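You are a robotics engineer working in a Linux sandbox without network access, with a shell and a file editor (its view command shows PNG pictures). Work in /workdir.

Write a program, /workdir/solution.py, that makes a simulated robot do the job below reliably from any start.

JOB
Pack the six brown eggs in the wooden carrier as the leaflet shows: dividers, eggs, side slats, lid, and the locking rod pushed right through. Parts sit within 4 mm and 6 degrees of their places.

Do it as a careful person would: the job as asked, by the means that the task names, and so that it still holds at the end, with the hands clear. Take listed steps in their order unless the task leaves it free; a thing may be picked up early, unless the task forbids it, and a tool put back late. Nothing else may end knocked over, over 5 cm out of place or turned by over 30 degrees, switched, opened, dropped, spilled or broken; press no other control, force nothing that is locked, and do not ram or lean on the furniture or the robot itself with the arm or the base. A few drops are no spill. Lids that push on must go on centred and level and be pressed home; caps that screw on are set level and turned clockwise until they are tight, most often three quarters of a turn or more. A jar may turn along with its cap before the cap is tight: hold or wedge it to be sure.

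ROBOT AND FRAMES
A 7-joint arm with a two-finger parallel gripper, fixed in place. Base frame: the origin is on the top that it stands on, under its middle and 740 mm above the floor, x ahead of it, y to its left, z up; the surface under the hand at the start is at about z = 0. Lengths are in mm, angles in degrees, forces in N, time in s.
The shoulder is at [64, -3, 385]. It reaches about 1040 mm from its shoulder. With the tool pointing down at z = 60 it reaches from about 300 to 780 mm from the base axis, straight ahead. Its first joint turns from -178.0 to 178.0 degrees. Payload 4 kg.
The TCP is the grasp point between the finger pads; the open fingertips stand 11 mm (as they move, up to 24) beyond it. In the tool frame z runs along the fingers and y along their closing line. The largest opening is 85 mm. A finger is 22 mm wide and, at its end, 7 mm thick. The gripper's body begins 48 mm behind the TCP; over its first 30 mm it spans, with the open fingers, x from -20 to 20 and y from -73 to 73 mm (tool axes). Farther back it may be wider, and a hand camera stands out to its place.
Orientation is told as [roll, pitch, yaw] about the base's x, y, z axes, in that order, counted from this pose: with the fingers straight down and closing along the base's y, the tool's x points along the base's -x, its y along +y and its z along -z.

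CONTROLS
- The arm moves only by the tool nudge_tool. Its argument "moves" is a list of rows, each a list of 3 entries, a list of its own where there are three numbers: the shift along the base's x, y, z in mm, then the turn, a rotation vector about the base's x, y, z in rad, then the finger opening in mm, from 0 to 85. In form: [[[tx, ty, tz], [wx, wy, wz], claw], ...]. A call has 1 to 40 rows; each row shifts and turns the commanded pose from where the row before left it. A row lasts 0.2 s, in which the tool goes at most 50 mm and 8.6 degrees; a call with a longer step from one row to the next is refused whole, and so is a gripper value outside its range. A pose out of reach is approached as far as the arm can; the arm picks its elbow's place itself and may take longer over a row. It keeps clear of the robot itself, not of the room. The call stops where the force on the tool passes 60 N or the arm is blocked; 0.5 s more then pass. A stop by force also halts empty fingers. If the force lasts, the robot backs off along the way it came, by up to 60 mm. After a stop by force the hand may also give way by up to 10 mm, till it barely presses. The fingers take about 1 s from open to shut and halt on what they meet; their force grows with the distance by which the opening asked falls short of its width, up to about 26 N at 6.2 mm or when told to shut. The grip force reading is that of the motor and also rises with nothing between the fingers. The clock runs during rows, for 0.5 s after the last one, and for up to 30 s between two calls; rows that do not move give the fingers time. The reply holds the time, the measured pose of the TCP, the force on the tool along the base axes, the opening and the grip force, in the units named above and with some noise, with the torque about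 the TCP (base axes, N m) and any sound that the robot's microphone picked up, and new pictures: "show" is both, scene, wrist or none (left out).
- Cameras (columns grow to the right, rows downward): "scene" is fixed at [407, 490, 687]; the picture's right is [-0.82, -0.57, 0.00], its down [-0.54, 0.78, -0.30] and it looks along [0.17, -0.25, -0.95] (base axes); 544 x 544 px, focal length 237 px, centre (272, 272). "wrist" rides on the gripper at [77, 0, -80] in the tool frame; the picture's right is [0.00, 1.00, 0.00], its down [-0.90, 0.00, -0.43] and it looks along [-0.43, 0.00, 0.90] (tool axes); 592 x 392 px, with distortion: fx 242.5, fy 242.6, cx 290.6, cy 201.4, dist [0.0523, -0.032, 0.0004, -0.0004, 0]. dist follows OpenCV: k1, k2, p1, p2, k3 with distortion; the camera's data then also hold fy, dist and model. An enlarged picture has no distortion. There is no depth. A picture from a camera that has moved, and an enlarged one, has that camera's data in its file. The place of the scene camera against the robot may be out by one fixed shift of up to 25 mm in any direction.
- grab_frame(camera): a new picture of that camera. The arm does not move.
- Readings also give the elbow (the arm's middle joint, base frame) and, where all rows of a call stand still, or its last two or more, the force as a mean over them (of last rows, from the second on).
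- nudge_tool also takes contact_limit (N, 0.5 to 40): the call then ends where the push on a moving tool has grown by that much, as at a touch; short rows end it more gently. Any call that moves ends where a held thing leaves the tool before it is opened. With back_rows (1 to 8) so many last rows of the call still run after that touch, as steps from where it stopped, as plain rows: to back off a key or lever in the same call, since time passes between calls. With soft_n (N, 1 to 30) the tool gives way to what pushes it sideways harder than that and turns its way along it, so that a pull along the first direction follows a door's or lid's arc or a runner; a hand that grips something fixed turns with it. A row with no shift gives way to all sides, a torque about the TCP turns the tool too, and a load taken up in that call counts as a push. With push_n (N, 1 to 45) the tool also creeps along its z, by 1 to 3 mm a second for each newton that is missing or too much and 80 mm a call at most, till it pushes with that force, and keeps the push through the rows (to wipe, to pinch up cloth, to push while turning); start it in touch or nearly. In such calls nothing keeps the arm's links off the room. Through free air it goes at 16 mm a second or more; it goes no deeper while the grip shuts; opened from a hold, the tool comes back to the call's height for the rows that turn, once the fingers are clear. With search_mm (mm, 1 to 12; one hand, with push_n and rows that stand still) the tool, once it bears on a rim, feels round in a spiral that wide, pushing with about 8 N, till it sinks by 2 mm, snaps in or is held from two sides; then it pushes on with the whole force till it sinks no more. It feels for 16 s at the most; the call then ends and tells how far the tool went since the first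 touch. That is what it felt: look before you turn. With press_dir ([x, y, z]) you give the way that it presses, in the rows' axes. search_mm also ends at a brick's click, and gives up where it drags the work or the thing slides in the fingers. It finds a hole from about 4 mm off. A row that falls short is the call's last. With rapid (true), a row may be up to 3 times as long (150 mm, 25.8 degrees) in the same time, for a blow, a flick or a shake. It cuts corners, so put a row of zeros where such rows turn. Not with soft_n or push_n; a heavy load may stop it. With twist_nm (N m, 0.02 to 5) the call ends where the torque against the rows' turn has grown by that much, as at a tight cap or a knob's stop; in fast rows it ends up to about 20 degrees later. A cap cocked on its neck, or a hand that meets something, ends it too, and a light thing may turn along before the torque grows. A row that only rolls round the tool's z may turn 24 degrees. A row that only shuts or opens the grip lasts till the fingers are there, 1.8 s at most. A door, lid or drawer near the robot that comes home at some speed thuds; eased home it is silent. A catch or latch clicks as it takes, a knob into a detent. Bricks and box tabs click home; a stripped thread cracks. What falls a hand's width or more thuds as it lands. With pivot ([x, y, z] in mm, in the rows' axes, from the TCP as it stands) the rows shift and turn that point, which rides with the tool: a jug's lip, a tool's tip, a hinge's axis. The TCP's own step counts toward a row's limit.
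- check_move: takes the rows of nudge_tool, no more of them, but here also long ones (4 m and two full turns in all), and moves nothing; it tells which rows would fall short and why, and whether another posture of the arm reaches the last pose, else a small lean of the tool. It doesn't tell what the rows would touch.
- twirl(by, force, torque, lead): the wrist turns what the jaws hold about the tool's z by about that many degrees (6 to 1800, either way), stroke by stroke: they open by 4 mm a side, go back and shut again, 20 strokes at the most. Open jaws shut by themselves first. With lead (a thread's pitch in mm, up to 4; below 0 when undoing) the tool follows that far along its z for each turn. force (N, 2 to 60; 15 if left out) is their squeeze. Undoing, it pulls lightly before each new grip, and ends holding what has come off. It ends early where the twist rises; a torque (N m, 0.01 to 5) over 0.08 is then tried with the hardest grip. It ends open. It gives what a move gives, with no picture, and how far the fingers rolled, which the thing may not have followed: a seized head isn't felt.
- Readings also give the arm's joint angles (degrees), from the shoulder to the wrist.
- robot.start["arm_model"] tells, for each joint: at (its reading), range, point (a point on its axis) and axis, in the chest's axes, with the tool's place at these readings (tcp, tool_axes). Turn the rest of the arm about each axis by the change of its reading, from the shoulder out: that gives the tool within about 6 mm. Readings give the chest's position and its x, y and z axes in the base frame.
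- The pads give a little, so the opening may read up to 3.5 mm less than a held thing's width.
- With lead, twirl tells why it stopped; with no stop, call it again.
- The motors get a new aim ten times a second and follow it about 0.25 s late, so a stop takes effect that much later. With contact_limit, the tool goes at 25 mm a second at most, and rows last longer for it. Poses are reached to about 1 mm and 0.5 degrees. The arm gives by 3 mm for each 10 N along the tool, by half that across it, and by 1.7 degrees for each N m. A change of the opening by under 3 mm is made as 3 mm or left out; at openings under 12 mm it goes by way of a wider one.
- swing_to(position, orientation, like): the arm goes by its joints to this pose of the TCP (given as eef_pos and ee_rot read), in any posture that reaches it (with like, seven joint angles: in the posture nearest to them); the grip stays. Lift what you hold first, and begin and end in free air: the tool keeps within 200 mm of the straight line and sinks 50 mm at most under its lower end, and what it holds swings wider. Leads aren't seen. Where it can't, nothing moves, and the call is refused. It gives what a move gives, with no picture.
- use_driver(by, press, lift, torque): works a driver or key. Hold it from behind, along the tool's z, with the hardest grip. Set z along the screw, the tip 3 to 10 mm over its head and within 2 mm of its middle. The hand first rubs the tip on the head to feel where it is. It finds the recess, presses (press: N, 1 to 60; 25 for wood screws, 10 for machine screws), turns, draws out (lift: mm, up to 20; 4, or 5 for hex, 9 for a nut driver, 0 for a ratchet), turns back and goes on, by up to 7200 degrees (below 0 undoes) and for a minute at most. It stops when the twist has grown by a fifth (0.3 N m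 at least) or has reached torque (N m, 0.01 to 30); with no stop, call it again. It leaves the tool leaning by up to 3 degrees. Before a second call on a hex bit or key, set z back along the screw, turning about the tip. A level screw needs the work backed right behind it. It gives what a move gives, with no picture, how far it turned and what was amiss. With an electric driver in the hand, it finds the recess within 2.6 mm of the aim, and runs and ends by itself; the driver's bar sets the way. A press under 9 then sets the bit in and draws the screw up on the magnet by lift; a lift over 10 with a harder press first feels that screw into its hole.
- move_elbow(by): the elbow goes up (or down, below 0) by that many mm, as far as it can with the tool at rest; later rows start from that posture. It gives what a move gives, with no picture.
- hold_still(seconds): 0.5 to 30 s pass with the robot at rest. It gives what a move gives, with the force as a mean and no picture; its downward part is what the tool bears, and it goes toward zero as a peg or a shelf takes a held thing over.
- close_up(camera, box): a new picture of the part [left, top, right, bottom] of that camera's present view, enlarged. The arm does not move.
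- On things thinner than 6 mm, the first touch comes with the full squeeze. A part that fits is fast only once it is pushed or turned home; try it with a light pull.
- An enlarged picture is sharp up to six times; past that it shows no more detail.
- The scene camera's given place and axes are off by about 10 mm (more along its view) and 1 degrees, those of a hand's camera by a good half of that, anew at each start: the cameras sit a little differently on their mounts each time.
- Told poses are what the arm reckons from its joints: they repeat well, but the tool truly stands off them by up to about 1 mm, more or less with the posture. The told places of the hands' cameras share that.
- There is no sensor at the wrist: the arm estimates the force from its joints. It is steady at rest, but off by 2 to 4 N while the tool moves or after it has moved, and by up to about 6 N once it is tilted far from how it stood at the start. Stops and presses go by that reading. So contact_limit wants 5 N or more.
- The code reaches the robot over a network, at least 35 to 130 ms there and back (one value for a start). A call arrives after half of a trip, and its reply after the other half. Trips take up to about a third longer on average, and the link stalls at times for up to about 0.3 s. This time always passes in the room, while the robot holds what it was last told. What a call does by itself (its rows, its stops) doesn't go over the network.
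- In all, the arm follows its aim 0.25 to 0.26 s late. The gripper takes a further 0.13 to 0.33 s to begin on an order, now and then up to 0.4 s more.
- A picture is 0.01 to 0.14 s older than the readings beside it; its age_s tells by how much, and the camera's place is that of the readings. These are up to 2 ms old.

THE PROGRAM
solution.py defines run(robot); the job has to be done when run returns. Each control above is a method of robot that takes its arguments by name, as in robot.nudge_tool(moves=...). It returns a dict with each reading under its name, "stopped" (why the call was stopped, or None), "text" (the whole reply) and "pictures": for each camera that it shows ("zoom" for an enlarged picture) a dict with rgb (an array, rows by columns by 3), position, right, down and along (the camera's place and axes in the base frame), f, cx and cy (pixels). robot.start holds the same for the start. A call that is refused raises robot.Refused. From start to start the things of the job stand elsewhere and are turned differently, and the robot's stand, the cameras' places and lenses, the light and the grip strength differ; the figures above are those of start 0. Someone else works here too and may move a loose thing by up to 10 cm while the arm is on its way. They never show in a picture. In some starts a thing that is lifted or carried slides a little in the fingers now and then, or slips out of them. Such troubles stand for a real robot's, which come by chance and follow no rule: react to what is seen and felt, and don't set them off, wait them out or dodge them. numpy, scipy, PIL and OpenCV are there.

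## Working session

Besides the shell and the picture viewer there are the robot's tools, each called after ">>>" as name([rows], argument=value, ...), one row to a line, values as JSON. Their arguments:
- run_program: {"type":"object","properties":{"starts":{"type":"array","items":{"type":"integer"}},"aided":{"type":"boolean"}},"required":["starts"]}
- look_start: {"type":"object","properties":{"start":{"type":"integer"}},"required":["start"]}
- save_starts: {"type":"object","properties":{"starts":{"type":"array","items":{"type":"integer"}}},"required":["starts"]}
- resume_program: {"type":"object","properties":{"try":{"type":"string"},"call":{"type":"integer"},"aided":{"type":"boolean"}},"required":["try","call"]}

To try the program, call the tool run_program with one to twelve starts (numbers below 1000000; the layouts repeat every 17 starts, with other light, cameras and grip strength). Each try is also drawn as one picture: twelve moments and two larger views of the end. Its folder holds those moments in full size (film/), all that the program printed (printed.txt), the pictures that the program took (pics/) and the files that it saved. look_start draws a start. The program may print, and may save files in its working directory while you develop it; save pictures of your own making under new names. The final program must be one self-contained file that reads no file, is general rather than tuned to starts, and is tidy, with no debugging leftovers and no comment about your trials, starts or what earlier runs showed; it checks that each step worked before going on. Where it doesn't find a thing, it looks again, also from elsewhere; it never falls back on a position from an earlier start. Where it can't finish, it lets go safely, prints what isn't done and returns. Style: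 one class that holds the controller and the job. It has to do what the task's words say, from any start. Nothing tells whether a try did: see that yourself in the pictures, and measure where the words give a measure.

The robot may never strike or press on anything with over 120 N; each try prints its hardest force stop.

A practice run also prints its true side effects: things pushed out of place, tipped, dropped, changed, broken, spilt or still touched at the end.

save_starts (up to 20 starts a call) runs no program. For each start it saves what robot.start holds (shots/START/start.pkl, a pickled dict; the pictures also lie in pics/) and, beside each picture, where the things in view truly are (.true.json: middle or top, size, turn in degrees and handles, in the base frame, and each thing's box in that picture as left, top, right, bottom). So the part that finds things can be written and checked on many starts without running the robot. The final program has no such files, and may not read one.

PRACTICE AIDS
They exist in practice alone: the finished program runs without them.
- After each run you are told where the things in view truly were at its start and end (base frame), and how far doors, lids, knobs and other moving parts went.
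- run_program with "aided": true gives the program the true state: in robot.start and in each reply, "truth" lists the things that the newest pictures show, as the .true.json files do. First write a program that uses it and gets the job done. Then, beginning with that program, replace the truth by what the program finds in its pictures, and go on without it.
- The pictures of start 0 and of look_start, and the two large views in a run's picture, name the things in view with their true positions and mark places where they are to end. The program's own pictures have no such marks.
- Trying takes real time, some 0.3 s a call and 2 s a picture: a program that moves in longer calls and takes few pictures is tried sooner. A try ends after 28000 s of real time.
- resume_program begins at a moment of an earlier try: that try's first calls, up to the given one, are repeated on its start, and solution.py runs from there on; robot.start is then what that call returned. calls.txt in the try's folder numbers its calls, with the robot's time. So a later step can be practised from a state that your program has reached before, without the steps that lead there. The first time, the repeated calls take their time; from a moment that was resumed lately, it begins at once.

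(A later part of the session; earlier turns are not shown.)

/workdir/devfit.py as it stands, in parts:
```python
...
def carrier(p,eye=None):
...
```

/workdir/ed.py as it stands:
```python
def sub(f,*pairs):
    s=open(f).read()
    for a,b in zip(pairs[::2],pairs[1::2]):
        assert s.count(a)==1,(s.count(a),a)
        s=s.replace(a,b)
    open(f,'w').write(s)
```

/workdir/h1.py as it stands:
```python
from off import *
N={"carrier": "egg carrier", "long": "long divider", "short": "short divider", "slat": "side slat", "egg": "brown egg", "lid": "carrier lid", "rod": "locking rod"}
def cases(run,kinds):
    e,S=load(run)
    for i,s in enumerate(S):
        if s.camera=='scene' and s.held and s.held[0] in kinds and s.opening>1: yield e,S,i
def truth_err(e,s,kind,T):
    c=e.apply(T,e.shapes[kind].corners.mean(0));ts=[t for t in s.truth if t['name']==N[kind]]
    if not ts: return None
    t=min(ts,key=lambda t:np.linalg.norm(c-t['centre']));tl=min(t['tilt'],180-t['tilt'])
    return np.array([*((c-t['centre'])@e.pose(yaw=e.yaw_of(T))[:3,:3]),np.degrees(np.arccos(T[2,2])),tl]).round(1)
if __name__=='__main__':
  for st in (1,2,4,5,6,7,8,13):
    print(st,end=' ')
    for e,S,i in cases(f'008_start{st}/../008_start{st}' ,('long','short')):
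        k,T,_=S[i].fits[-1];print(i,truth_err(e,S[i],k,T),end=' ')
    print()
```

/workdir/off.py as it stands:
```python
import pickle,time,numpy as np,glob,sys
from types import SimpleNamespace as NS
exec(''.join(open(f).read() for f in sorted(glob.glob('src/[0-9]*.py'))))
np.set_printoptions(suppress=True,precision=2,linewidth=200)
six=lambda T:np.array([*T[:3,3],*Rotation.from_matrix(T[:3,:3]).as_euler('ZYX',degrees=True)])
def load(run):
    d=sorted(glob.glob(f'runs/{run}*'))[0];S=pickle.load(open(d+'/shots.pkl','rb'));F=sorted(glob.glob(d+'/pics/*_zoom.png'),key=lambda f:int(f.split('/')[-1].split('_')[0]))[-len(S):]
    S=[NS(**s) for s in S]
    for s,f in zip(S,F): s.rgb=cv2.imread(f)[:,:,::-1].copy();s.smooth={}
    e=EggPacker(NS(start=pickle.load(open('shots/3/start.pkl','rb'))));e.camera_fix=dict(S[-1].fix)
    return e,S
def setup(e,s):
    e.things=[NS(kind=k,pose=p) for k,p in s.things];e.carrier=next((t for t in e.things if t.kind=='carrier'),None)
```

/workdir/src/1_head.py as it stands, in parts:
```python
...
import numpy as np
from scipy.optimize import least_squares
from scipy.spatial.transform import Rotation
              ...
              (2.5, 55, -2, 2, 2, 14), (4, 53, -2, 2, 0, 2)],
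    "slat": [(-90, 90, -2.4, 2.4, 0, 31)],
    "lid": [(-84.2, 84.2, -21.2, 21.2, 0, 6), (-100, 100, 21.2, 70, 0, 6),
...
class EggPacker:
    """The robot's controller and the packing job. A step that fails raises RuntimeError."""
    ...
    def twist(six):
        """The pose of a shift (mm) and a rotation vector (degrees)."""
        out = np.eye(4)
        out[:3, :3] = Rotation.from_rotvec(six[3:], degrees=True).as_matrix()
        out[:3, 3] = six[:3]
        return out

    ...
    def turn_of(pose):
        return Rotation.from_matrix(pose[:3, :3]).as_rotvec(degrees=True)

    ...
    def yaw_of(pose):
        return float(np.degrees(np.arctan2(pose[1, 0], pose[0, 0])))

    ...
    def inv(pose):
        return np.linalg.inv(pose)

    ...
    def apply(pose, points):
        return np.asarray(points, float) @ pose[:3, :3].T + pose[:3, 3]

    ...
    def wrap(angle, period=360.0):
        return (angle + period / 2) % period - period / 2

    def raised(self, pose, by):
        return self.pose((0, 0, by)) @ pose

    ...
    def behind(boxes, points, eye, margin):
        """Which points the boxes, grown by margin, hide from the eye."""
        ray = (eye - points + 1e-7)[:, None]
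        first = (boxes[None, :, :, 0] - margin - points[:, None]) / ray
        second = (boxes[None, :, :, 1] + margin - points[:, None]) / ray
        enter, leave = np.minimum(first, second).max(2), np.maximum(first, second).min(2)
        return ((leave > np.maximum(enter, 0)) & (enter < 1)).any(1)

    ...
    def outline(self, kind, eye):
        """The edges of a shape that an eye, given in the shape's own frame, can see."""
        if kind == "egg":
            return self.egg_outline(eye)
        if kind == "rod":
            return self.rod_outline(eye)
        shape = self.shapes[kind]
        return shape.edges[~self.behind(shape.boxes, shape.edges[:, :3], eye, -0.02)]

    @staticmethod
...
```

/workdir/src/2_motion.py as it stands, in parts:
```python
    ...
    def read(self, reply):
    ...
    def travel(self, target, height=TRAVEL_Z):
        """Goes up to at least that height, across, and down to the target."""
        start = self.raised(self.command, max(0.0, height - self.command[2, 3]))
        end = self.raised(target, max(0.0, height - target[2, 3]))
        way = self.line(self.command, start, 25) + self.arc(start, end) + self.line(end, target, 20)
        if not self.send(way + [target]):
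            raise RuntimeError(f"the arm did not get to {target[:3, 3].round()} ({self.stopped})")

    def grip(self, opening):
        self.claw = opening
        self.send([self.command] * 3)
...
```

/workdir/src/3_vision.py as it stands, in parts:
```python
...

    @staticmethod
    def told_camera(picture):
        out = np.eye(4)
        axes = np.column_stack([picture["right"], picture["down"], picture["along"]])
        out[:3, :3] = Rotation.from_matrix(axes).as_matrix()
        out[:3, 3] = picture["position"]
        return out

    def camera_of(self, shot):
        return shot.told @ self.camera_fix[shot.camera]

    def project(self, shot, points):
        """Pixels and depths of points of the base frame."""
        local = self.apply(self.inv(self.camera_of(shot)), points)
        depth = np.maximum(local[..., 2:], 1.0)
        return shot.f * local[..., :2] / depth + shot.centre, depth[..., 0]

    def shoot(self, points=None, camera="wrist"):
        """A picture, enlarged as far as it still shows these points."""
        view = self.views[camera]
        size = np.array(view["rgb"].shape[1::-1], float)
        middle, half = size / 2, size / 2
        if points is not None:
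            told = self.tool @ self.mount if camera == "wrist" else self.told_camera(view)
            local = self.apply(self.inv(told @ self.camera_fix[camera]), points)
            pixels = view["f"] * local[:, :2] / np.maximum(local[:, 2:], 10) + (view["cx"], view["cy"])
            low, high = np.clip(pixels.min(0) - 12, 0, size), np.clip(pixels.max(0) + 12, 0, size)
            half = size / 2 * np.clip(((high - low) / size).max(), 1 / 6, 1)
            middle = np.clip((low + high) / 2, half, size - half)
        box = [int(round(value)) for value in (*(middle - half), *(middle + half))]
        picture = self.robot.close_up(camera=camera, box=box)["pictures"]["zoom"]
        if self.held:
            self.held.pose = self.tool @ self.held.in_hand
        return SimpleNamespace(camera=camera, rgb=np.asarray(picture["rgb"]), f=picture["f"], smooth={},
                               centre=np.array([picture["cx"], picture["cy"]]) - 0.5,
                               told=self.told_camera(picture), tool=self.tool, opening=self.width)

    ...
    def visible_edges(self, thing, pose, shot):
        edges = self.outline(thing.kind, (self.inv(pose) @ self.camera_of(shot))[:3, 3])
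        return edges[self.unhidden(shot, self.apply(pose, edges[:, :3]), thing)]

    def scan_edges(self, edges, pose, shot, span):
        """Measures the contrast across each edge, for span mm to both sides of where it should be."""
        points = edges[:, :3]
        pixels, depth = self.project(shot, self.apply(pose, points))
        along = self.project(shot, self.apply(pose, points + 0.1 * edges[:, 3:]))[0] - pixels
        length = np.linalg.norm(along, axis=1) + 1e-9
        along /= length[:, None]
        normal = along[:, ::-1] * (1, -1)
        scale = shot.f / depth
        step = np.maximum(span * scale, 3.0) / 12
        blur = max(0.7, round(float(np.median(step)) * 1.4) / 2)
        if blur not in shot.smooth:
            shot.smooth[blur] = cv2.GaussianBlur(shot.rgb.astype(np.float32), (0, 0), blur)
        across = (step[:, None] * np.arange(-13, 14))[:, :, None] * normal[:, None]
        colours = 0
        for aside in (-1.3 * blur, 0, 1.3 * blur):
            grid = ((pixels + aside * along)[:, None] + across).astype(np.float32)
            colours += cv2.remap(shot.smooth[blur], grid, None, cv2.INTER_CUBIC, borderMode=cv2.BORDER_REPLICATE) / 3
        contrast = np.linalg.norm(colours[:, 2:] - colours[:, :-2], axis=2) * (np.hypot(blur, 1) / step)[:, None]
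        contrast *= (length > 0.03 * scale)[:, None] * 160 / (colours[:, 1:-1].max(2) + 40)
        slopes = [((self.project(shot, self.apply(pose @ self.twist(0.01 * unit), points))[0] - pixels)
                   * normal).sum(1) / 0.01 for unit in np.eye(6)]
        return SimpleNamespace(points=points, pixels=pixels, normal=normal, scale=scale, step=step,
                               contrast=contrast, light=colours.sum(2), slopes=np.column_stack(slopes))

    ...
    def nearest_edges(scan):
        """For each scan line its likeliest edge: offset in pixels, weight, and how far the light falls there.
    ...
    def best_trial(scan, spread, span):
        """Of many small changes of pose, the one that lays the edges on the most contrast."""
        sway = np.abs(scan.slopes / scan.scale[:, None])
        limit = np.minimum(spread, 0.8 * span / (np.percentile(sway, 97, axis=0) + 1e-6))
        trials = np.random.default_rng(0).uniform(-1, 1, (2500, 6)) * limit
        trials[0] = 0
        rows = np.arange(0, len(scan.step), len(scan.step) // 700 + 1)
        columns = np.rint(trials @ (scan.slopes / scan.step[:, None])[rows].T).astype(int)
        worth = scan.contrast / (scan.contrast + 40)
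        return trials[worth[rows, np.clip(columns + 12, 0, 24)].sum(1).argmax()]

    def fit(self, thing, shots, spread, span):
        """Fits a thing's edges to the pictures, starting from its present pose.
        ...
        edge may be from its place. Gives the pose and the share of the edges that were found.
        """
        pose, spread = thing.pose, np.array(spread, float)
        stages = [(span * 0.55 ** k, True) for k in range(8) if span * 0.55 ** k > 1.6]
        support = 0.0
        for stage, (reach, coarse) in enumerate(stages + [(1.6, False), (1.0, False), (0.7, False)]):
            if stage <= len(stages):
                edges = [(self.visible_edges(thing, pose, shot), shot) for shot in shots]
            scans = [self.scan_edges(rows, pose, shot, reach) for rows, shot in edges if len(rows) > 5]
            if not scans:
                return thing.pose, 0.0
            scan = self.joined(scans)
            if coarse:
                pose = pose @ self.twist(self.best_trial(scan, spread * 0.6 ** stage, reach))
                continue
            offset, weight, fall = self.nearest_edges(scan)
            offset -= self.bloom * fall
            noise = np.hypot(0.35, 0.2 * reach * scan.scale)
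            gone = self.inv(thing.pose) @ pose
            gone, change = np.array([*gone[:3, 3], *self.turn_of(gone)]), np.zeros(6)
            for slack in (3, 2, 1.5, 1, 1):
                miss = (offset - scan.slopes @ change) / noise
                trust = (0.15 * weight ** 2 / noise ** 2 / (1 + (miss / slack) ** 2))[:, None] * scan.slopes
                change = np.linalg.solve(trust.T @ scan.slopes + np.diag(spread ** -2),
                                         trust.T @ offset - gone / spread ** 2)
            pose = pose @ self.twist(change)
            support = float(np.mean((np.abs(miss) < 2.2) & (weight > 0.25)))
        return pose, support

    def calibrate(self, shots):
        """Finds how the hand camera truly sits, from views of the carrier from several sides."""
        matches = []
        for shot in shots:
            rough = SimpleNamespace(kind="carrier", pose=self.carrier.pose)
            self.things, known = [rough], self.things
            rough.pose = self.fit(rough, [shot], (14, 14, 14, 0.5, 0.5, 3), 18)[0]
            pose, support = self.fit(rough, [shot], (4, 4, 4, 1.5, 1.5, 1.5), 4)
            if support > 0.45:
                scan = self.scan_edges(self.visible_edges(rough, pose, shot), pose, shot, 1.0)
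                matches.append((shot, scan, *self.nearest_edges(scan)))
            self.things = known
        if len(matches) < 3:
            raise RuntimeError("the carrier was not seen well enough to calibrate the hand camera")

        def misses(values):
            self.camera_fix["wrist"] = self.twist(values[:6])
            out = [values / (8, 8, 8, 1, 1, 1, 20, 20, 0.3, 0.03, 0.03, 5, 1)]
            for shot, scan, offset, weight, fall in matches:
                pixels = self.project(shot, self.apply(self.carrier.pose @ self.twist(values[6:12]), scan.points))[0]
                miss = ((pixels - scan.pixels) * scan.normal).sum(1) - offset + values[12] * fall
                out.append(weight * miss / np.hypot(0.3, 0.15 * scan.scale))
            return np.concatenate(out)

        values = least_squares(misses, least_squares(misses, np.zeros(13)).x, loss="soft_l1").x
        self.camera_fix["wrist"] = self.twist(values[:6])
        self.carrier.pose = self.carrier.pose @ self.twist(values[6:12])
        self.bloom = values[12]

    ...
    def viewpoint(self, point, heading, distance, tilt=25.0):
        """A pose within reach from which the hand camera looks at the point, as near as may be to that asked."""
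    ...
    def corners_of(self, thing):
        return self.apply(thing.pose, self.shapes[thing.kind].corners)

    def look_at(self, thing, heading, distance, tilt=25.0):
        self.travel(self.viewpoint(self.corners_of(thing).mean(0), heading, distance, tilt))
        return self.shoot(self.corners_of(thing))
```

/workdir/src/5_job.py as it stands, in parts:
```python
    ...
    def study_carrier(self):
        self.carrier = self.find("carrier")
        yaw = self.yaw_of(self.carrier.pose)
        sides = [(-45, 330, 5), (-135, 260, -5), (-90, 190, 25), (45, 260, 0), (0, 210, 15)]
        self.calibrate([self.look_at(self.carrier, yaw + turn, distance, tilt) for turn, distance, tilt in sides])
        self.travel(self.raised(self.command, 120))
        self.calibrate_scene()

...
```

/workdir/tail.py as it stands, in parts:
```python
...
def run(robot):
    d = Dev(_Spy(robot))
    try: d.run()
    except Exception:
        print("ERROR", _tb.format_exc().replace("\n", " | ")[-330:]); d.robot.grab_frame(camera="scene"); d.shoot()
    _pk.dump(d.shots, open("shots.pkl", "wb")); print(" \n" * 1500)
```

View /workdir/tmp/m.jpg

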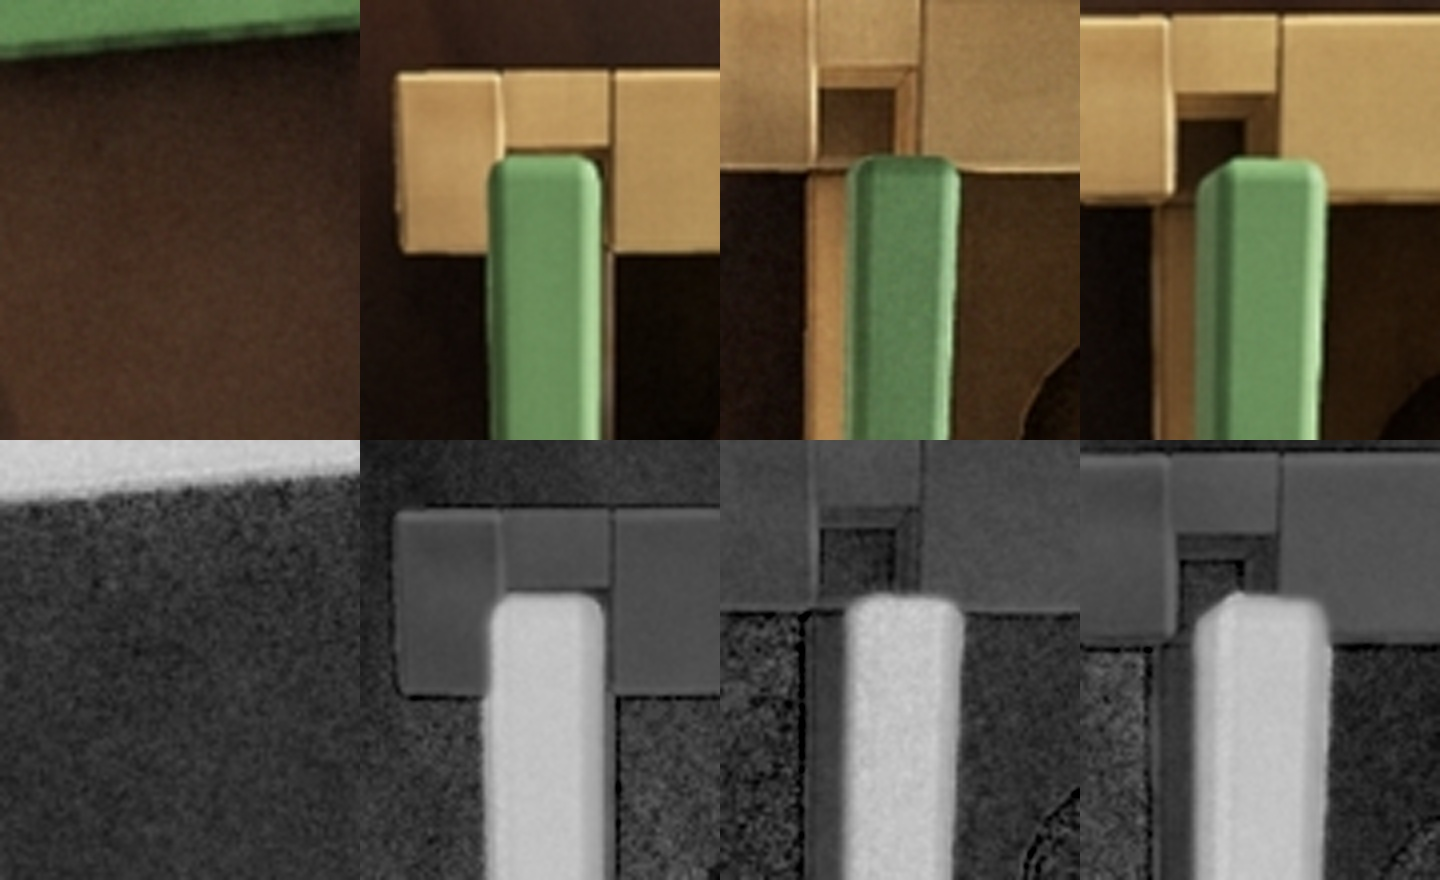

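```bash
cd /workdir && python3 - <<'E'
from ed import sub
sub('src/1_head.py','''        return shape.edges[~self.behind(shape.boxes, shape.edges[:, :3], eye, -0.02)]
''','''        edges = shape.edges[~self.behind(shape.boxes, shape.edges[:, :3], eye, -0.02)]
        if kind in GREEN:
            return edges[~self.behind(shape.boxes, edges[:, :3], 2 * edges[:, :3] - eye, -0.02)]
        return edges
''','''CELLS = ''','''GREEN = ("slat", "lid")
CELLS = ''','(-90, 90, -2.4, 2.4, 0, 31)','(-90, 90, -2.5, 2.5, 0, 31)')
sub('src/3_vision.py','''    def scan_edges(self, edges, pose, shot, span):
        """Measures the contrast across each edge, for span mm to both sides of where it should be."""
''','''    @staticmethod
    def greenness(colours):
        return 400 * (colours[..., 1:2] - colours[..., :1]) / (colours[..., 1:2] + colours[..., :1] + 40)

    def scan_edges(self, kind, edges, pose, shot, span):
        """Measures the contrast across each edge, for span mm to both sides of where it should be.

        The slopes tell how the edges move in the picture with the pose and with the thing's thickness.
        """
''',
'''        contrast = np.linalg.norm(colours[:, 2:] - colours[:, :-2], axis=2) * (np.hypot(blur, 1) / step)[:, None]
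        contrast *= (length > 0.03 * scale)[:, None] * 160 / (colours[:, 1:-1].max(2) + 40)
        slopes = [((self.project(shot, self.apply(pose @ self.twist(0.01 * unit), points))[0] - pixels)
                   * normal).sum(1) / 0.01 for unit in np.eye(6)]
''','''        if kind in GREEN:
            tones, gain = self.greenness(colours), 1.0
        else:
            tones, gain = colours, 160 / (colours[:, 1:-1].max(2) + 40)
        contrast = gain * np.linalg.norm(tones[:, 2:] - tones[:, :-2], axis=2)
        contrast *= ((length > 0.03 * scale) * np.hypot(blur, 1) / step)[:, None]
        moved = [self.apply(self.twist(0.01 * unit), points) for unit in np.eye(6)]
        moved.append(points + np.sign(points) * (0, 0.01, 0))
        slopes = [((self.project(shot, self.apply(pose, each))[0] - pixels) * normal).sum(1) / 0.01 for each in moved]
''',
'self.scan_edges(rows, pose, shot, reach)','self.scan_edges(thing.kind, rows, pose, shot, reach)',
'''            offset, weight, fall = self.nearest_edges(scan)
            offset -= self.bloom * fall
            noise = np.hypot(0.35, 0.2 * reach * scan.scale)
            gone = self.inv(thing.pose) @ pose
            gone, change = np.array([*gone[:3, 3], *self.turn_of(gone)]), np.zeros(6)
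            for slack in (3, 2, 1.5, 1, 1):
                miss = (offset - scan.slopes @ change) / noise
                trust = (0.15 * weight ** 2 / noise ** 2 / (1 + (miss / slack) ** 2))[:, None] * scan.slopes
                change = np.linalg.solve(trust.T @ scan.slopes + np.diag(spread ** -2),
                                         trust.T @ offset - gone / spread ** 2)
            pose = pose @ self.twist(change)
''','''            offset, weight, fall = self.nearest_edges(scan)
            offset -= self.bloom * fall
            noise = np.hypot(0.35, 0.2 * reach * scan.scale)
            # The thickness and each picture's place are left a little free, so that they do not bend the pose.
            slopes = np.hstack([scan.slopes, block_diag(*[each.normal * each.scale[:, None] for each in scans])])
            freedom = np.array([*spread, 0.2, *np.repeat([0.05] + [0.3] * (len(scans) - 1), 2)])
            gone, change = np.zeros((2, len(freedom)))
            gone[:6] = self.difference(thing.pose, pose)
            for slack in (3, 2, 1.5, 1, 1):
                miss = (offset - slopes @ change) / noise
                trust = (0.15 * weight ** 2 / noise ** 2 / (1 + (miss / slack) ** 2))[:, None] * slopes
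                change = np.linalg.solve(trust.T @ slopes + np.diag(freedom ** -2),
                                         trust.T @ offset - gone / freedom ** 2)
            pose = pose @ self.twist(change[:6])
''',
'self.scan_edges(self.visible_edges(rough','self.scan_edges("carrier", self.visible_edges(rough',
'''            out = [values / (8, 8, 8, 1, 1, 1, 20, 20, 0.3, 0.03, 0.03, 5, 1)]
            for shot, scan, offset, weight, fall in matches:
                pixels = self.project(shot, self.apply(self.carrier.pose @ self.twist(values[6:12]), scan.points))[0]
                miss = ((pixels - scan.pixels) * scan.normal).sum(1) - offset + values[12] * fall
                out.append(weight * miss / np.hypot(0.3, 0.15 * scan.scale))
            return np.concatenate(out)

        values = least_squares(misses, least_squares(misses, np.zeros(13)).x, loss="soft_l1").x
''','''            out = [values / freedom]
            for (shot, scan, offset, weight, fall), arm_error in zip(matches, values[13:].reshape(-1, 3)):
                points = self.apply(self.carrier.pose @ self.twist(values[6:12]), scan.points) + arm_error
                miss = ((self.project(shot, points)[0] - scan.pixels) * scan.normal).sum(1) - offset + values[12] * fall
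                miss *= weight / np.hypot(0.3, 0.15 * scan.scale)
                out.append(0.3 * miss / (1 + miss ** 2) ** 0.25)
            return np.concatenate(out)

        freedom = np.array([8, 8, 8, 1, 1, 1, 20, 20, 0.3, 0.03, 0.03, 5, 1] + [0.3] * 3 * len(matches))
        values = least_squares(misses, np.zeros(len(freedom))).x
''',
'''    def look_at(self, thing, heading, distance, tilt=25.0):
        self.travel(self.viewpoint(self.corners_of(thing).mean(0), heading, distance, tilt))
''','''    def look_at(self, thing, heading, distance, tilt=25.0, aside=0.0):
        point = self.corners_of(thing).mean(0) + aside * self.pose(yaw=heading)[:3, 1]
        self.travel(self.viewpoint(point, heading, distance, tilt))
''')
sub('src/1_head.py','''    def raised(self''','''    def difference(self, start, end):
        """The shift and turn, in start's axes, that lead from start to end."""
        change = self.inv(start) @ end
        return np.array([*change[:3, 3], *self.turn_of(change)])

    def raised(self''','from scipy.optimize','from scipy.linalg import block_diag\nfrom scipy.optimize')
sub('src/2_motion.py','''            raise RuntimeError(f"the arm did not get to {target[:3, 3].round()} ({self.stopped})")
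''','''            raise RuntimeError(f"the arm did not get to {target[:3, 3].round()} ({self.stopped})")
        if abs(self.wrap(self.joints[2])) > 25:
            self.read(self.robot.move_elbow(by=150))
''')
sub('src/5_job.py','''        sides = [(-45, 330, 5), (-135, 260, -5), (-90, 190, 25), (45, 260, 0), (0, 210, 15)]
        self.calibrate([self.look_at(self.carrier, yaw + turn, distance, tilt) for turn, distance, tilt in sides])
''','''        sides = [(-45, 330, 5, 0), (-135, 260, -5, 0), (-90, 240, 15, 120), (-90, 240, 15, -120),
                 (45, 260, 0, 0), (0, 200, 15, 0)]
        self.calibrate([self.look_at(self.carrier, yaw + turn, *view) for turn, *view in sides])
''')
E
cat > h2.py <<'E'
from h1 import *
import sys
for st in (2,4,7,8):
    print('==',st)
    prev=None
    for e,S,i in cases(f'008_start{st}',('slat',)):
        s=S[i];setup(e,s);e.camera_fix=dict(s.fix)
        th=min((t for t in e.things if t.kind=='slat'),key=lambda t:np.linalg.norm(t.pose[:3,3]-s.tool[:3,3]))
        if prev is None or i-prev>4: H=S[i-3].held[1]
        prev=i
        e.carrier.pose=e.pose((*e.carrier.pose[:2,3],0),e.yaw_of(e.carrier.pose))
        th.pose=s.tool@H
        e.carrier.pose,cs=e.fit(e.carrier,S[i-2:i],(4,4,1,.2,.2,1),4)
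        pose,ss=e.fit(e.carrier,[s],(2,2,2,.01,.01,.01),3)
        e.camera_fix["scene"] = e.inv(s.told) @ e.carrier.pose @ e.inv(pose) @ e.camera_of(s)
        th.pose,sup=e.fit(th,[S[i-1],S[i-2],s],(12,.3,12,.02,10,.2),16)
        th.pose,sup=e.fit(th,[S[i-1],S[i-2],s],(2,1,2,.02,2,.5),1.6)
        H=e.inv(s.tool)@th.pose
        print(i,f'{cs:.2f} {ss:.2f} {sup:.2f}',e.difference(e.carrier.pose,pose)[:3].round(1),truth_err(e,s,'slat',th.pose),six(np.diag([1,-1,-1,1])@H)[:5],six(e.inv(e.carrier.pose)@th.pose)[:5])
E
time python3 h2.py | sed 's/  */ /g'
```

```text
== 2Traceback (most recent call last):
  File "/workdir/h2.py", line 13, in <module>
    e.carrier.pose,cs=e.fit(e.carrier,S[i-2:i],(4,4,1,.2,.2,1),4)
                      ~~~~~^^^^^^^^^^^^^^^^^^^^^^^^^^^^^^^^^^^^^^
  File "<string>", line 515, in fit
  File "<string>", line 490, in best_trial
ValueError: operands could not be broadcast together with shapes (6,) (7,) 

real	0m1.348s
user	0m1.471s
sys	0m0.064s
```

```bash
cd /workdir && python3 - <<'E'
from ed import sub
sub('src/3_vision.py','sway = np.abs(scan.slopes / scan.scale[:, None])','sway = np.abs(scan.slopes[:, :6] / scan.scale[:, None])','(scan.slopes / scan.step[:, None])[rows].T','(scan.slopes / scan.step[:, None])[rows, :6].T')
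E
time python3 h2.py | sed 's/  */ /g'
```

```text
== 2
81 0.81 0.90 0.89 [ 1.2 0.2 -0.3] [-0.2 -0. -0.5 0.6 0. ] [ -9.31 -1.23 -38.98 -0.62 0.58] [ 0.76 60.61 128.08 0.26 0.53]
84 0.83 0.85 0.88 [ 0.8 -2. -1.6] [-0.1 -0.5 2.9 0.5 1. ] [ -9.57 -0.18 -36.49 -0.69 0.09] [-0.58 59.01 76.3 -0.48 -0.35]
87 0.90 0.87 0.90 [ 0.7 -1. -0.3] [ 0.5 -0.2 0.2 0.2 0. ] [ -8.96 -0.09 -38.75 -0.61 0.29] [ 0.1 59.47 65.09 -0.35 0.28]
90 0.89 0.89 0.87 [ 0.3 -1.3 0.5] [-0.2 0.1 0.8 0.2 0. ] [ -9.53 -0.36 -38.18 -0.46 -0.06] [ 0.68 59.29 41.74 -0.15 -0.18]
97 0.83 0.88 0.94 [0.1 0.5 0.1] [ 2.4 -0.1 -2.7 1. 0. ] [ 23.65 -0.86 -36.02 -0.13 -15.16] [ 2.35 -59.73 125.7 0.21 0.96]
100 0.85 0.88 0.95 [-0.2 0.3 0.5] [ 3.4 -0.2 -2.7 0.2 1. ] [ 26.44 -0.22 -34.4 -0.37 -18.87] [ 2.81 -59.11 72.52 0.45 0.16]
103 0.88 0.86 0.96 [-0.2 0.2 0.7] [ 4.3 0.1 -4.6 5.4 5. ] [ 26.76 0.17 -36.75 -0.37 -16.57] [ 0.86 -59.17 60.93 0.26 5.41]
== 4
81 0.78 0.85 0.97 [ 0.8 -0.5 -0. ] [-0.9 -0.3 0.5 0.3 0. ] [-11.69 -0.24 -38.5 -0.39 0.28] [ -0.41 59.72 127.55 0.21 0.21]
84 0.87 0.83 1.00 [ 1.1 -1.3 -0.9] [-0. 0.6 1.2 0.6 1. ] [-11.48 0.2 -37.82 -0.66 0.12] [-0.35 60.44 77.33 -0.32 -0.45]
87 0.88 0.88 0.98 [ 0.8 -1. -0.5] [-0.8 0.3 0.6 3.4 3. ] [-12.55 0.28 -37.3 -0.65 3.55] [-2.23 60.33 68.08 -0.33 3.3 ]
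94 0.76 0.88 0.90 [ 0.1 -0.1 -0.8] [-0.1 -0.3 -0.3 0.3 0. ] [-44.37 -0.42 -27.29 0.02 16.32] [ -1.71 -61.23 128.18 0.06 0.3 ]
97 0.80 0.87 0.91 [ 0. -0.2 -0.5] [-0.4 -0.6 -0.8 0.5 1. ] [-44.73 -0.45 -28.05 0.01 17.17] [ -1.68 -60.65 78.88 0.19 0.49]
100 0.82 0.85 0.92 [-0.1 -0.2 -0.3] [-0.2 -0.6 -0.5 0.4 1. ] [-44.84 -0.51 -28.31 0.12 17.12] [ -0.13 -60.07 66.32 0.24 0.45]
103 0.80 0.89 0.97 [-0.3 -0.2 0.4] [-0.5 -0.7 -1.1 0.9 1. ] [-45.19 -0.53 -28.07 0.05 17.64] [ -0.39 -59.93 42.23 0.15 0.93]
== 7
81 0.89 0.87 0.88 [ 0.8 -0.1 0.3] [ 1.2 1.7 -0.3 1. 0. ] [-13.23 0.61 -40.13 -0.51 -0.58] [ -0.01 60.55 125.39 -0. -0.96]
84 0.89 0.87 0.88 [ 0.6 -0.2 0.1] [ 0.7 1.2 -0.8 0.5 0. ] [-13.19 0.41 -40.48 -0.52 -0.49] [-4.28 58.97 71.74 -0.06 -0.49]
87 0.74 0.87 0.89 [-0. -0.5 -0.7] [ 0.7 0.3 -1.1 2.7 3. ] [-12.41 0.51 -33.71 -0.43 2.22] [-7.8 57.51 66.22 0.5 2.69]
94 0.72 0.80 0.83 [-0.3 0.4 1.2] [1.6 0.6 0.3 1. 0. ] [-13.4 0.6 -38.89 -0.47 -0.03] [ -0.84 -59.76 128.42 -0.37 -1.04]
97 0.84 0.75 0.90 [0.6 0.6 2.2] [0.8 1.2 0. 0.1 0. ] [-13.95 0.41 -39.41 -0.53 0.41] [ -2.3 -60.49 73.67 -0.05 0.17]
100 0.86 0.78 0.87 [0.3 0.5 1.8] [1.3 0.7 1.2 6.5 7. ] [-15.62 0.37 -37.15 -0.56 6.16] [ -3.5 -60.33 64.77 0.28 6.52]
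== 8
81 0.85 0.39 0.86 [-1.5 -1. -0.2] [ 3.2 1.1 -2.7 0.5 0. ] [ -9.09 0.05 -40.54 -0.82 -0.22] [ 5.75 60.86 125.86 -0.06 -0.68]
84 0.82 0.75 0.90 [ 3.7 -1.2 -0.3] [-1.2 1. -2.7 0.2 0. ] [-13.91 0.15 -40.04 -1.04 -0.06] [-3.67 59.25 75.93 -0.19 0.12]
87 0.79 0.76 0.91 [ 3.6 -1.5 -0.2] [-1.6 0.8 -2.4 3.8 4. ] [-14.74 0.49 -39.25 -1.19 3.48] [-4.69 59.87 66.46 -0.45 3.68]
94 0.75 0.77 0.91 [0.9 0.3 0.1] [-1.7 1. -1.1 0.2 0. ] [ -6.5 -0.17 -39.82 -0.81 -4.16] [ -0.23 -59.89 127.46 -0.08 -0.3 ]
97 0.82 0.74 0.90 [0.8 0.2 0.6] [-1.4 1.2 -1.7 0.1 0. ] [ -6.47 0.27 -39.5 -1.02 -4.27] [ -0.4 -60.98 77.23 -0.41 -0.19]
100 0.76 0.77 0.87 [ 0.9 -0.2 -0.3] [-1.3 1.2 -0.2 0.5 1. ] [ -6.25 0.15 -38.78 -1.01 -5.06] [ -0.03 -60.59 63.87 0.21 -0.35]
103 0.75 0.70 0.84 [ 0.8 -0.7 -0.4] [-1.5 1.3 -1.1 0.4 0. ] [ -6.44 0.46 -39.41 -1.33 -4.58] [ -0.29 -60.56 41.05 -0.07 -0.01]
real	0m9.902s
user	0m15.301s
sys	0m0.379s
```

```bash
cd /workdir && cat > g2.py <<'E'
from h1 import *
e,S=load('008_start2')
M=[e.inv(s.tool)@s.told for s in S if s.camera=='wrist']
D=np.array([e.difference(M[0],m) for m in M]);print(D.std(0),np.abs(D-D.mean(0)).max(0))
for i in (78,79,80,82,83,85,86,88,89):
    s=S[i];a=s.rgb.astype(np.float32);g=cv2.GaussianBlur(e.greenness(a),(0,0),1)
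    out=[]
    for v in (-0.35,-0.2,0.0):
        r=int(round(v*s.f+s.centre[1]));x=np.where(g[r]>0)[0];x=x[abs(x-s.centre[0])<0.08*s.f];l,h=x.min(),x.max()
        l=l-g[r,l]/(g[r,l]-g[r,l-1]);h=h+g[r,h]/(g[r,h]-g[r,h+1]);out+=[(l-s.centre[0])/s.f*90,(h-s.centre[0])/s.f*90]
    print(i,s.f,s.centre,np.array(out),e.difference(M[0],e.inv(s.tool)@s.told)-D.mean(0))
E
python3 g2.py
```

```text
[0.51 0.41 0.21 0.05 0.05 0.06] [1.79 0.92 0.86 0.14 0.23 0.39]
78 467.5 [314.9 290.8] [-7.09 -1.49 -6.52 -1.5  -5.78 -1.44] [ 0.18  0.47  0.39 -0.02  0.08  0.01]
79 311.8 [188.6 183. ] [-7.15 -1.52 -6.97 -1.52 -6.21 -1.3 ] [ 1.11 -0.1  -0.36 -0.01 -0.19  0.21]
80 467.5 [308.4 290.8] [-7.24 -1.6  -6.71 -1.54 -6.13 -1.35] [ 1.79 -0.23 -0.86 -0.01 -0.23  0.39]
82 259.1 [240.4 173.5] [-7.6  -1.34 -6.88 -1.33 -6.4  -1.21] [ 0.12  0.33  0.03  0.06  0.05 -0.02]
83 454.5 [303.4 291.8] [-7.35 -1.56 -6.79 -1.42 -6.16 -1.35] [ 0.19  0.3  -0.09  0.06  0.04 -0.02]
85 258.2 [241.1 174.2] [-7.68 -1.28 -6.82 -1.21 -6.47 -1.2 ] [ 0.16 -0.06 -0.41  0.05 -0.03 -0.  ]
86 460.7 [308.2 290.3] [-7.32 -1.5  -6.84 -1.38 -6.2  -1.38] [ 0.3  -0.07 -0.41  0.05 -0.03 -0.  ]
88 242.8 [261.  187.1] [-7.45 -1.06 -7.15 -0.82 -6.22 -1.1 ] [ 0.35  0.4  -0.08 -0.02  0.01 -0.04]
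89 456.4 [309.  294.9] [-7.31 -1.59 -6.93 -1.47 -6.3  -1.32] [ 0.35  0.4  -0.08 -0.01 -0.   -0.05]
```

```bash
cd /workdir && cat > g3.py <<'E'
from h1 import *
for st in (2,4):
    e,S=load(f'008_start{st}')
    W=[s for s in S if s.camera=='wrist']
    p=pickle.load(open(f'shots/{st}/start.pkl','rb'));m=EggPacker(NS(start=p)).mount;print(six(m))
    D=np.array([[*((s.told@e.inv(m))[:3,3]-s.tool[:3,3]),*e.turn_of(s.told@e.inv(m)@e.inv(s.tool))] for s in W])
    print(D.mean(0),D.std(0))
    for s,d in list(zip(W,D))[:22:1 if st==2 else 3]: print(s.id,s.call,s.tool[:3,3],round(e.yaw_of(s.tool)),d)
E
python3 g3.py; cat runs/008_start2/pics/*_zoom.json | head -c 600
```

```text
[ 76.3   -0.5  -79.7   90.03   0.05 -25.49]
[ 1.29 -0.6   0.2   0.08 -0.01  0.  ] [0.34 0.37 0.19 0.04 0.04 0.07]
0 5 [524.9  97.9 296. ] -5 [ 1.26 -1.03  0.28  0.16  0.03 -0.02]
1 7 [499.5  69.  225.9] -95 [ 0.42 -1.03  0.36  0.1  -0.07  0.01]
2 9 [471.  137.4 149.7] -50 [ 0.59 -1.    0.54  0.11 -0.02 -0.01]
3 11 [505.2 116.8 228.4] 85 [ 1.18  0.08  0.27  0.02  0.02 -0.03]
4 13 [479.4  79.6 176.9] 40 [ 1.61 -0.39  0.06  0.15 -0.01  0.07]
8 20 [ 354.4 -114.6  158.9] 71 [1.08 0.14 0.37 0.08 0.   0.04]
9 22 [ 359.7 -100.   106.5] 71 [ 1.26 -0.45  0.34  0.04  0.03 -0.02]
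10 28 [ 359.6 -100.4   86.9] 70 [ 1.09 -0.21  0.17  0.1  -0.03  0.06]
11 30 [502.3  98.9 131.7] 40 [ 1.31 -0.3   0.37  0.06  0.05  0.01]
12 31 [502.3  98.9 131.7] 40 [ 1.31 -0.29  0.37  0.07  0.05  0.01]
14 34 [501.2  99.3  81.4] 40 [ 1.55 -0.44  0.02  0.1   0.01  0.01]
15 35 [501.2  99.3  81.4] 40 [ 1.65 -0.43  0.11  0.11  0.    0.01]
17 54 [464.1  66.1 208.1] 40 [ 1.6  -0.87  0.24  0.08  0.04  0.05]
18 57 [ 429.7 -141.   159. ] 71 [ 1.32 -0.04  0.22  0.06  0.02  0.01]
19 59 [ 428.2 -146.2  105.8] 70 [ 1.15 -0.3   0.13  0.05  0.05  0.04]
20 65 [ 428.3 -146.5   85.9] 70 [1.34 0.13 0.25 0.11 0.02 0.03]
21 67 [467.6  99.1 129.6] -50 [ 0.54 -1.09  0.41  0.09 -0.07  0.02]
22 68 [467.6  99.1 129.6] -50 [ 0.54 -1.18  0.41  0.09 -0.07  0.01]
24 71 [466.9  99.1  79.1] -50 [ 0.77 -1.25  0.31  0.05 -0.02  0.07]
25 72 [466.9  99.1  79.1] -50 [ 0.78 -1.26  0.41  0.05 -0.02  0.07]
27 86 [469.4 140.5 208.9] -50 [ 0.83 -1.13  0.21  0.09 -0.03  0.05]
28 89 [ 392.8 -128.1  158.7] 71 [ 1.18 -0.02 -0.    0.06  0.01 -0.  ]
[ 77.3   -0.46 -80.    90.08  -0.02 -25.5 ]
[-0.37 -1.11 -0.24  0.   -0.05  0.02] [0.37 0.3  0.18 0.03 0.03 0.03]
0 5 [502.9 111.  295.2] -16 [-0.8  -1.28 -0.06 -0.01 -0.04  0.01]
3 11 [487.6 131.5 227.5] 74 [ 0.21 -1.16  0.07 -0.02 -0.06  0.01]
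9 22 [ 339.6 -151.   106.7] 71 [ 0.31 -1.09 -0.45 -0.01 -0.11 -0.04]
12 31 [479.8 114.9 131.5] 28 [-0.44 -1.31 -0.04 -0.01 -0.03  0.08]
17 44 [435.3  90.2 208. ] 29 [-0.04 -1.25 -0.38 -0.01 -0.07  0.04]
20 55 [ 408.2 -196.9   86.2] 71 [ 0.04 -0.94 -0.37 -0.02 -0.1  -0.01]
24 62 [445.9 123.5  79.3] -62 [-0.98 -0.66 -0.58 -0.02 -0.04  0.05]
28 77 [ 372.4 -178.9  158. ] 71 [ 0.59 -1.   -0.5   0.07 -0.05  0.03]
{"position": [594.9, 91.1, 382.4], "right": [-0.0881, -0.9961, -0.002], "down": [-0.9335, 0.0819, 0.3491], "along": [-0.3476, 0.0326, -0.9371], "f": 425.5, "cx": 299.2, "cy": 227.8, "age_s": 0.026}{"position": [493.4, -15.0, 298.7], "right": [-0.9965, 0.0839, -0.0002], "down": [0.0721, 0.8569, 0.5106], "along": [0.043, 0.5087, -0.8599], "f": 352.1, "cx": 287.6, "cy": 227.8, "age_s": 0.023}{"position": [494.7, 109.8, 254.8], "right": [-0.7677, -0.6409, 0.0021], "down": [-0.6408, 0.7677, 0.0063], "along": [-0.0056, 0.0034, -1.0], "f": 327.5, "cx": 297.0, "cy": 234.0, "age_s": 0.022}{"position": 
```

```bash
cd /workdir
python3 - <<'E'
from ed import sub
sub('src/3_vision.py','''        if points is not None:
            told = self.tool @ self.mount if camera == "wrist" else self.told_camera(view)
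''','''        told = self.tool @ self.mount if camera == "wrist" else self.told_camera(view)
        if points is not None:
''','told=self.told_camera(picture), tool','told=told, tool')
sub('off.py',"open('shots/3/start.pkl','rb')));e.camera_fix=dict(S[-1].fix)" if 0 else "open('shots/3/start.pkl','rb')","open((glob.glob(d+'/start.pkl')+['shots/'+d.split('start')[1]+'/start.pkl'])[0],'rb')")
sub('tail.py','''    _pk.dump(d.shots''','''    _pk.dump(robot.start, open("start.pkl", "wb")); _pk.dump(d.shots''')
E
cat > h2.py <<'E'
from h1 import *
import sys
for st in (2,4,7):
    prev=None;first=True
    for e,S,i in cases(f'008_start{st}',('slat',)):
        if first:
            first=False
            for s in S:
                if s.camera=='wrist': s.told=s.tool@e.mount
            setup(e,S[4]);e.camera_fix['wrist']=np.eye(4);t0=time.time();e.calibrate(S[:5]);print('==',st,six(e.camera_fix['wrist']),six(e.carrier.pose),round(e.bloom,2),round(time.time()-t0,1))
            pose,ss=e.fit(e.carrier,[S[7]],(4,4,4,.7,.7,.7),4)
            e.camera_fix["scene"] = e.inv(S[7].told) @ e.carrier.pose @ e.inv(pose) @ e.camera_of(S[7])
        s=S[i];setup(e,s)
        th=min((t for t in e.things if t.kind=='slat'),key=lambda t:np.linalg.norm(t.pose[:3,3]-s.tool[:3,3]))
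        if prev is None or i-prev>4: H=S[i-3].held[1]
        prev=i
        e.carrier.pose=e.pose((*e.carrier.pose[:2,3],0),e.yaw_of(e.carrier.pose))
        th.pose=s.tool@H
        e.carrier.pose,cs=e.fit(e.carrier,[S[i-1],S[i-2]],(4,4,.5,.05,.05,1),4)
        pose,ss=e.fit(e.carrier,[s],(2,2,2,.01,.01,.01),3)
        if len(sys.argv)>1: e.camera_fix["scene"] = e.inv(s.told) @ e.carrier.pose @ e.inv(pose) @ e.camera_of(s)
        th.pose,sup=e.fit(th,[S[i-1],S[i-2],s],(12,.3,12,.02,10,.2),16)
        th.pose,sup=e.fit(th,[S[i-1],S[i-2],s],(2,1,2,.02,2,.5),1.6)
        H=e.inv(s.tool)@th.pose
        print(i,f'{cs:.2f} {sup:.2f} z{e.carrier.pose[2,3]:.1f}',e.difference(e.carrier.pose,pose)[:3].round(1),truth_err(e,s,'slat',th.pose),six(np.diag([1,-1,-1,1])@H)[:5],six(e.inv(e.carrier.pose)@th.pose)[:5].round(1))
E
time python3 h2.py | sed 's/  */ /g'
```

```text
== 2 [ 3.99 -1.92 -5.89 0.63 0.38 0.14] [502.97 99.59 -0.17 39.83 0.02 0.01] 0.86 1.2
81 0.71 0.88 z-0.2 [ 0.5 -1.5 0.1] [-1. 1.3 -0.1 0.7 0. ] [-10.11 0.07 -38.56 -0.11 0.72] [ 0.9 60. 127.7 0.3 0.7]
84 0.88 0.89 z-0.4 [ 0.7 -0.2 -0.1] [ 0. -0.1 -0. 0.3 1. ] [ -9.54 0.25 -39.45 -0.29 0.35] [-0.4 60.3 74.9 -0.2 -0.2]
87 0.88 0.92 z-0.1 [ 0.9 -1. -0.3] [-0.2 0.2 -0.3 0.4 0. ] [ -9.67 0.32 -39.29 -0.29 0.51] [ 0.1 59. 64.3 -0.1 0.4]
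90 0.90 0.88 z-0.4 [ 0.2 -1.1 0.4] [-0.2 0.8 -0. 0.1 0. ] [ -9.49 0.36 -39.02 -0.31 -0.02] [ 0.6 59.2 40.8 -0.1 -0.1]
97 0.81 0.94 z-0.4 [-0.1 0.2 -0.2] [ 1.3 0.7 -0.9 0.7 0. ] [ 22.24 -0.02 -34.59 -0.12 -15.48] [ 1.4 -59.8 126.9 0.2 0.6]
100 0.84 0.93 z-0.1 [-0.2 0.5 0.1] [ 2. 0.4 -0.6 0.2 1. ] [ 24.43 0.3 -32.84 -0.3 -18.97] [ 1.6 -59.2 74. 0.4 0. ]
103 0.82 0.97 z-0.2 [-0.2 0.8 -0.3] [ 2.3 0.4 -1.8 5.2 5. ] [ 23.94 0.46 -34.89 -0.4 -16.82] [ -1.2 -59.3 63. 0.2 5.2]
== 4 [ 1.39 -2.15 3.97 0.53 0.24 -0.21] [483.14 116.84 -0.12 28.19 0.02 0. ] 0.59 1.1
81 0.80 0.99 z-0.3 [ 0.3 -0.7 0.2] [-0.6 -0.1 0.5 0.5 0. ] [-11.39 -0.1 -38.45 -0.01 0.51] [ -0.5 59.3 127.3 0.5 0.4]
84 0.87 0.97 z0.3 [ 1. -0.8 -0.9] [ 0.3 0.5 -0.2 0.5 1. ] [-11.38 0.06 -39.19 -0.07 0.73] [-0.6 60.1 76. 0.1 0.2]
87 0.88 0.99 z0.2 [ 0.9 -0.8 -0.7] [-0.4 0.2 -0.2 3.8 3. ] [-12.24 0.22 -38.14 -0.22 3.93] [-2.2 59.9 67.1 -0. 3.7]
94 0.71 0.90 z-0.1 [-0.2 0.5 -0.3] [ 0.4 -0.1 -0.5 0.1 0. ] [-43.97 -0.2 -27.63 0.09 16.11] [ -1.6 -60.3 128.1 0. 0.1]
97 0.81 0.92 z-0.3 [-0.3 -0. 0.1] [-0.2 -0.5 -0.8 0.5 1. ] [-44.57 -0.32 -28.07 0.19 17.2 ] [ -1.8 -60.4 78.9 0.1 0.5]
100 0.80 0.94 z-0.1 [-0.2 0. 0. ] [-0. -0.3 -0.7 0.5 1. ] [-44.81 -0.21 -28.55 0.29 17.19] [ -0.1 -59.7 65.9 0.2 0.5]
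103 0.78 0.98 z-0.5 [-0.6 0. 0.6] [ 0.1 -0.4 -0.5 0.9 1. ] [-44.51 -0.22 -27.69 0.17 17.6 ] [ -0.4 -59.8 42.5 0.1 0.9]
== 7 [-4.77 1.74 2.46 0.05 -0.38 -0.4 ] [492.89 37.14 -0.02 72.77 0.01 0. ] 0.38 1.1
81 0.90 0.90 z0.1 [ 0.9 -0.5 0. ] [2.5 1.3 0.8 1. 0. ] [-11.98 0.16 -39.01 -0.37 -0.57] [ 2.3 60.2 126.2 0.1 -1. ]
84 0.84 0.88 z0.1 [ 0.5 -1. -0.7] [-0.3 0.9 -0.8 0.4 0. ] [-14.22 0.1 -40.5 -0.42 -0.4 ] [-4.1 58.5 71.6 0. -0.4]
87 0.75 0.89 z-0.0 [ 0.1 -1. -0.9] [-0.3 -0.2 -1.5 2.6 3. ] [-13.47 0.01 -34.05 -0.35 2.09] [-7.8 57. 66.1 0.6 2.6]
94 0.72 0.90 z-0.3 [0.4 0.5 1. ] [0.4 0.2 1.1 0.9 0. ] [-14.63 0.18 -38.02 -0.4 0.1 ] [ -0.9 -59.7 128.9 -0.5 -0.9]
97 0.80 0.89 z-0.5 [0.8 0.3 1.7] [0.1 0.9 1.7 0.2 0. ] [-14.71 0.12 -37.7 -0.36 0.46] [ -2.4 -60.7 74.7 -0.1 0.2]
100 0.84 0.80 z-0.5 [0.2 0.4 1. ] [0.7 0.4 0.2 4.5 7. ] [-15.71 0.05 -38.25 -0.32 4.15] [ -2.8 -60.2 63.2 0.4 4.5]
real	0m11.185s
user	0m18.376s
sys	0m0.541s
```

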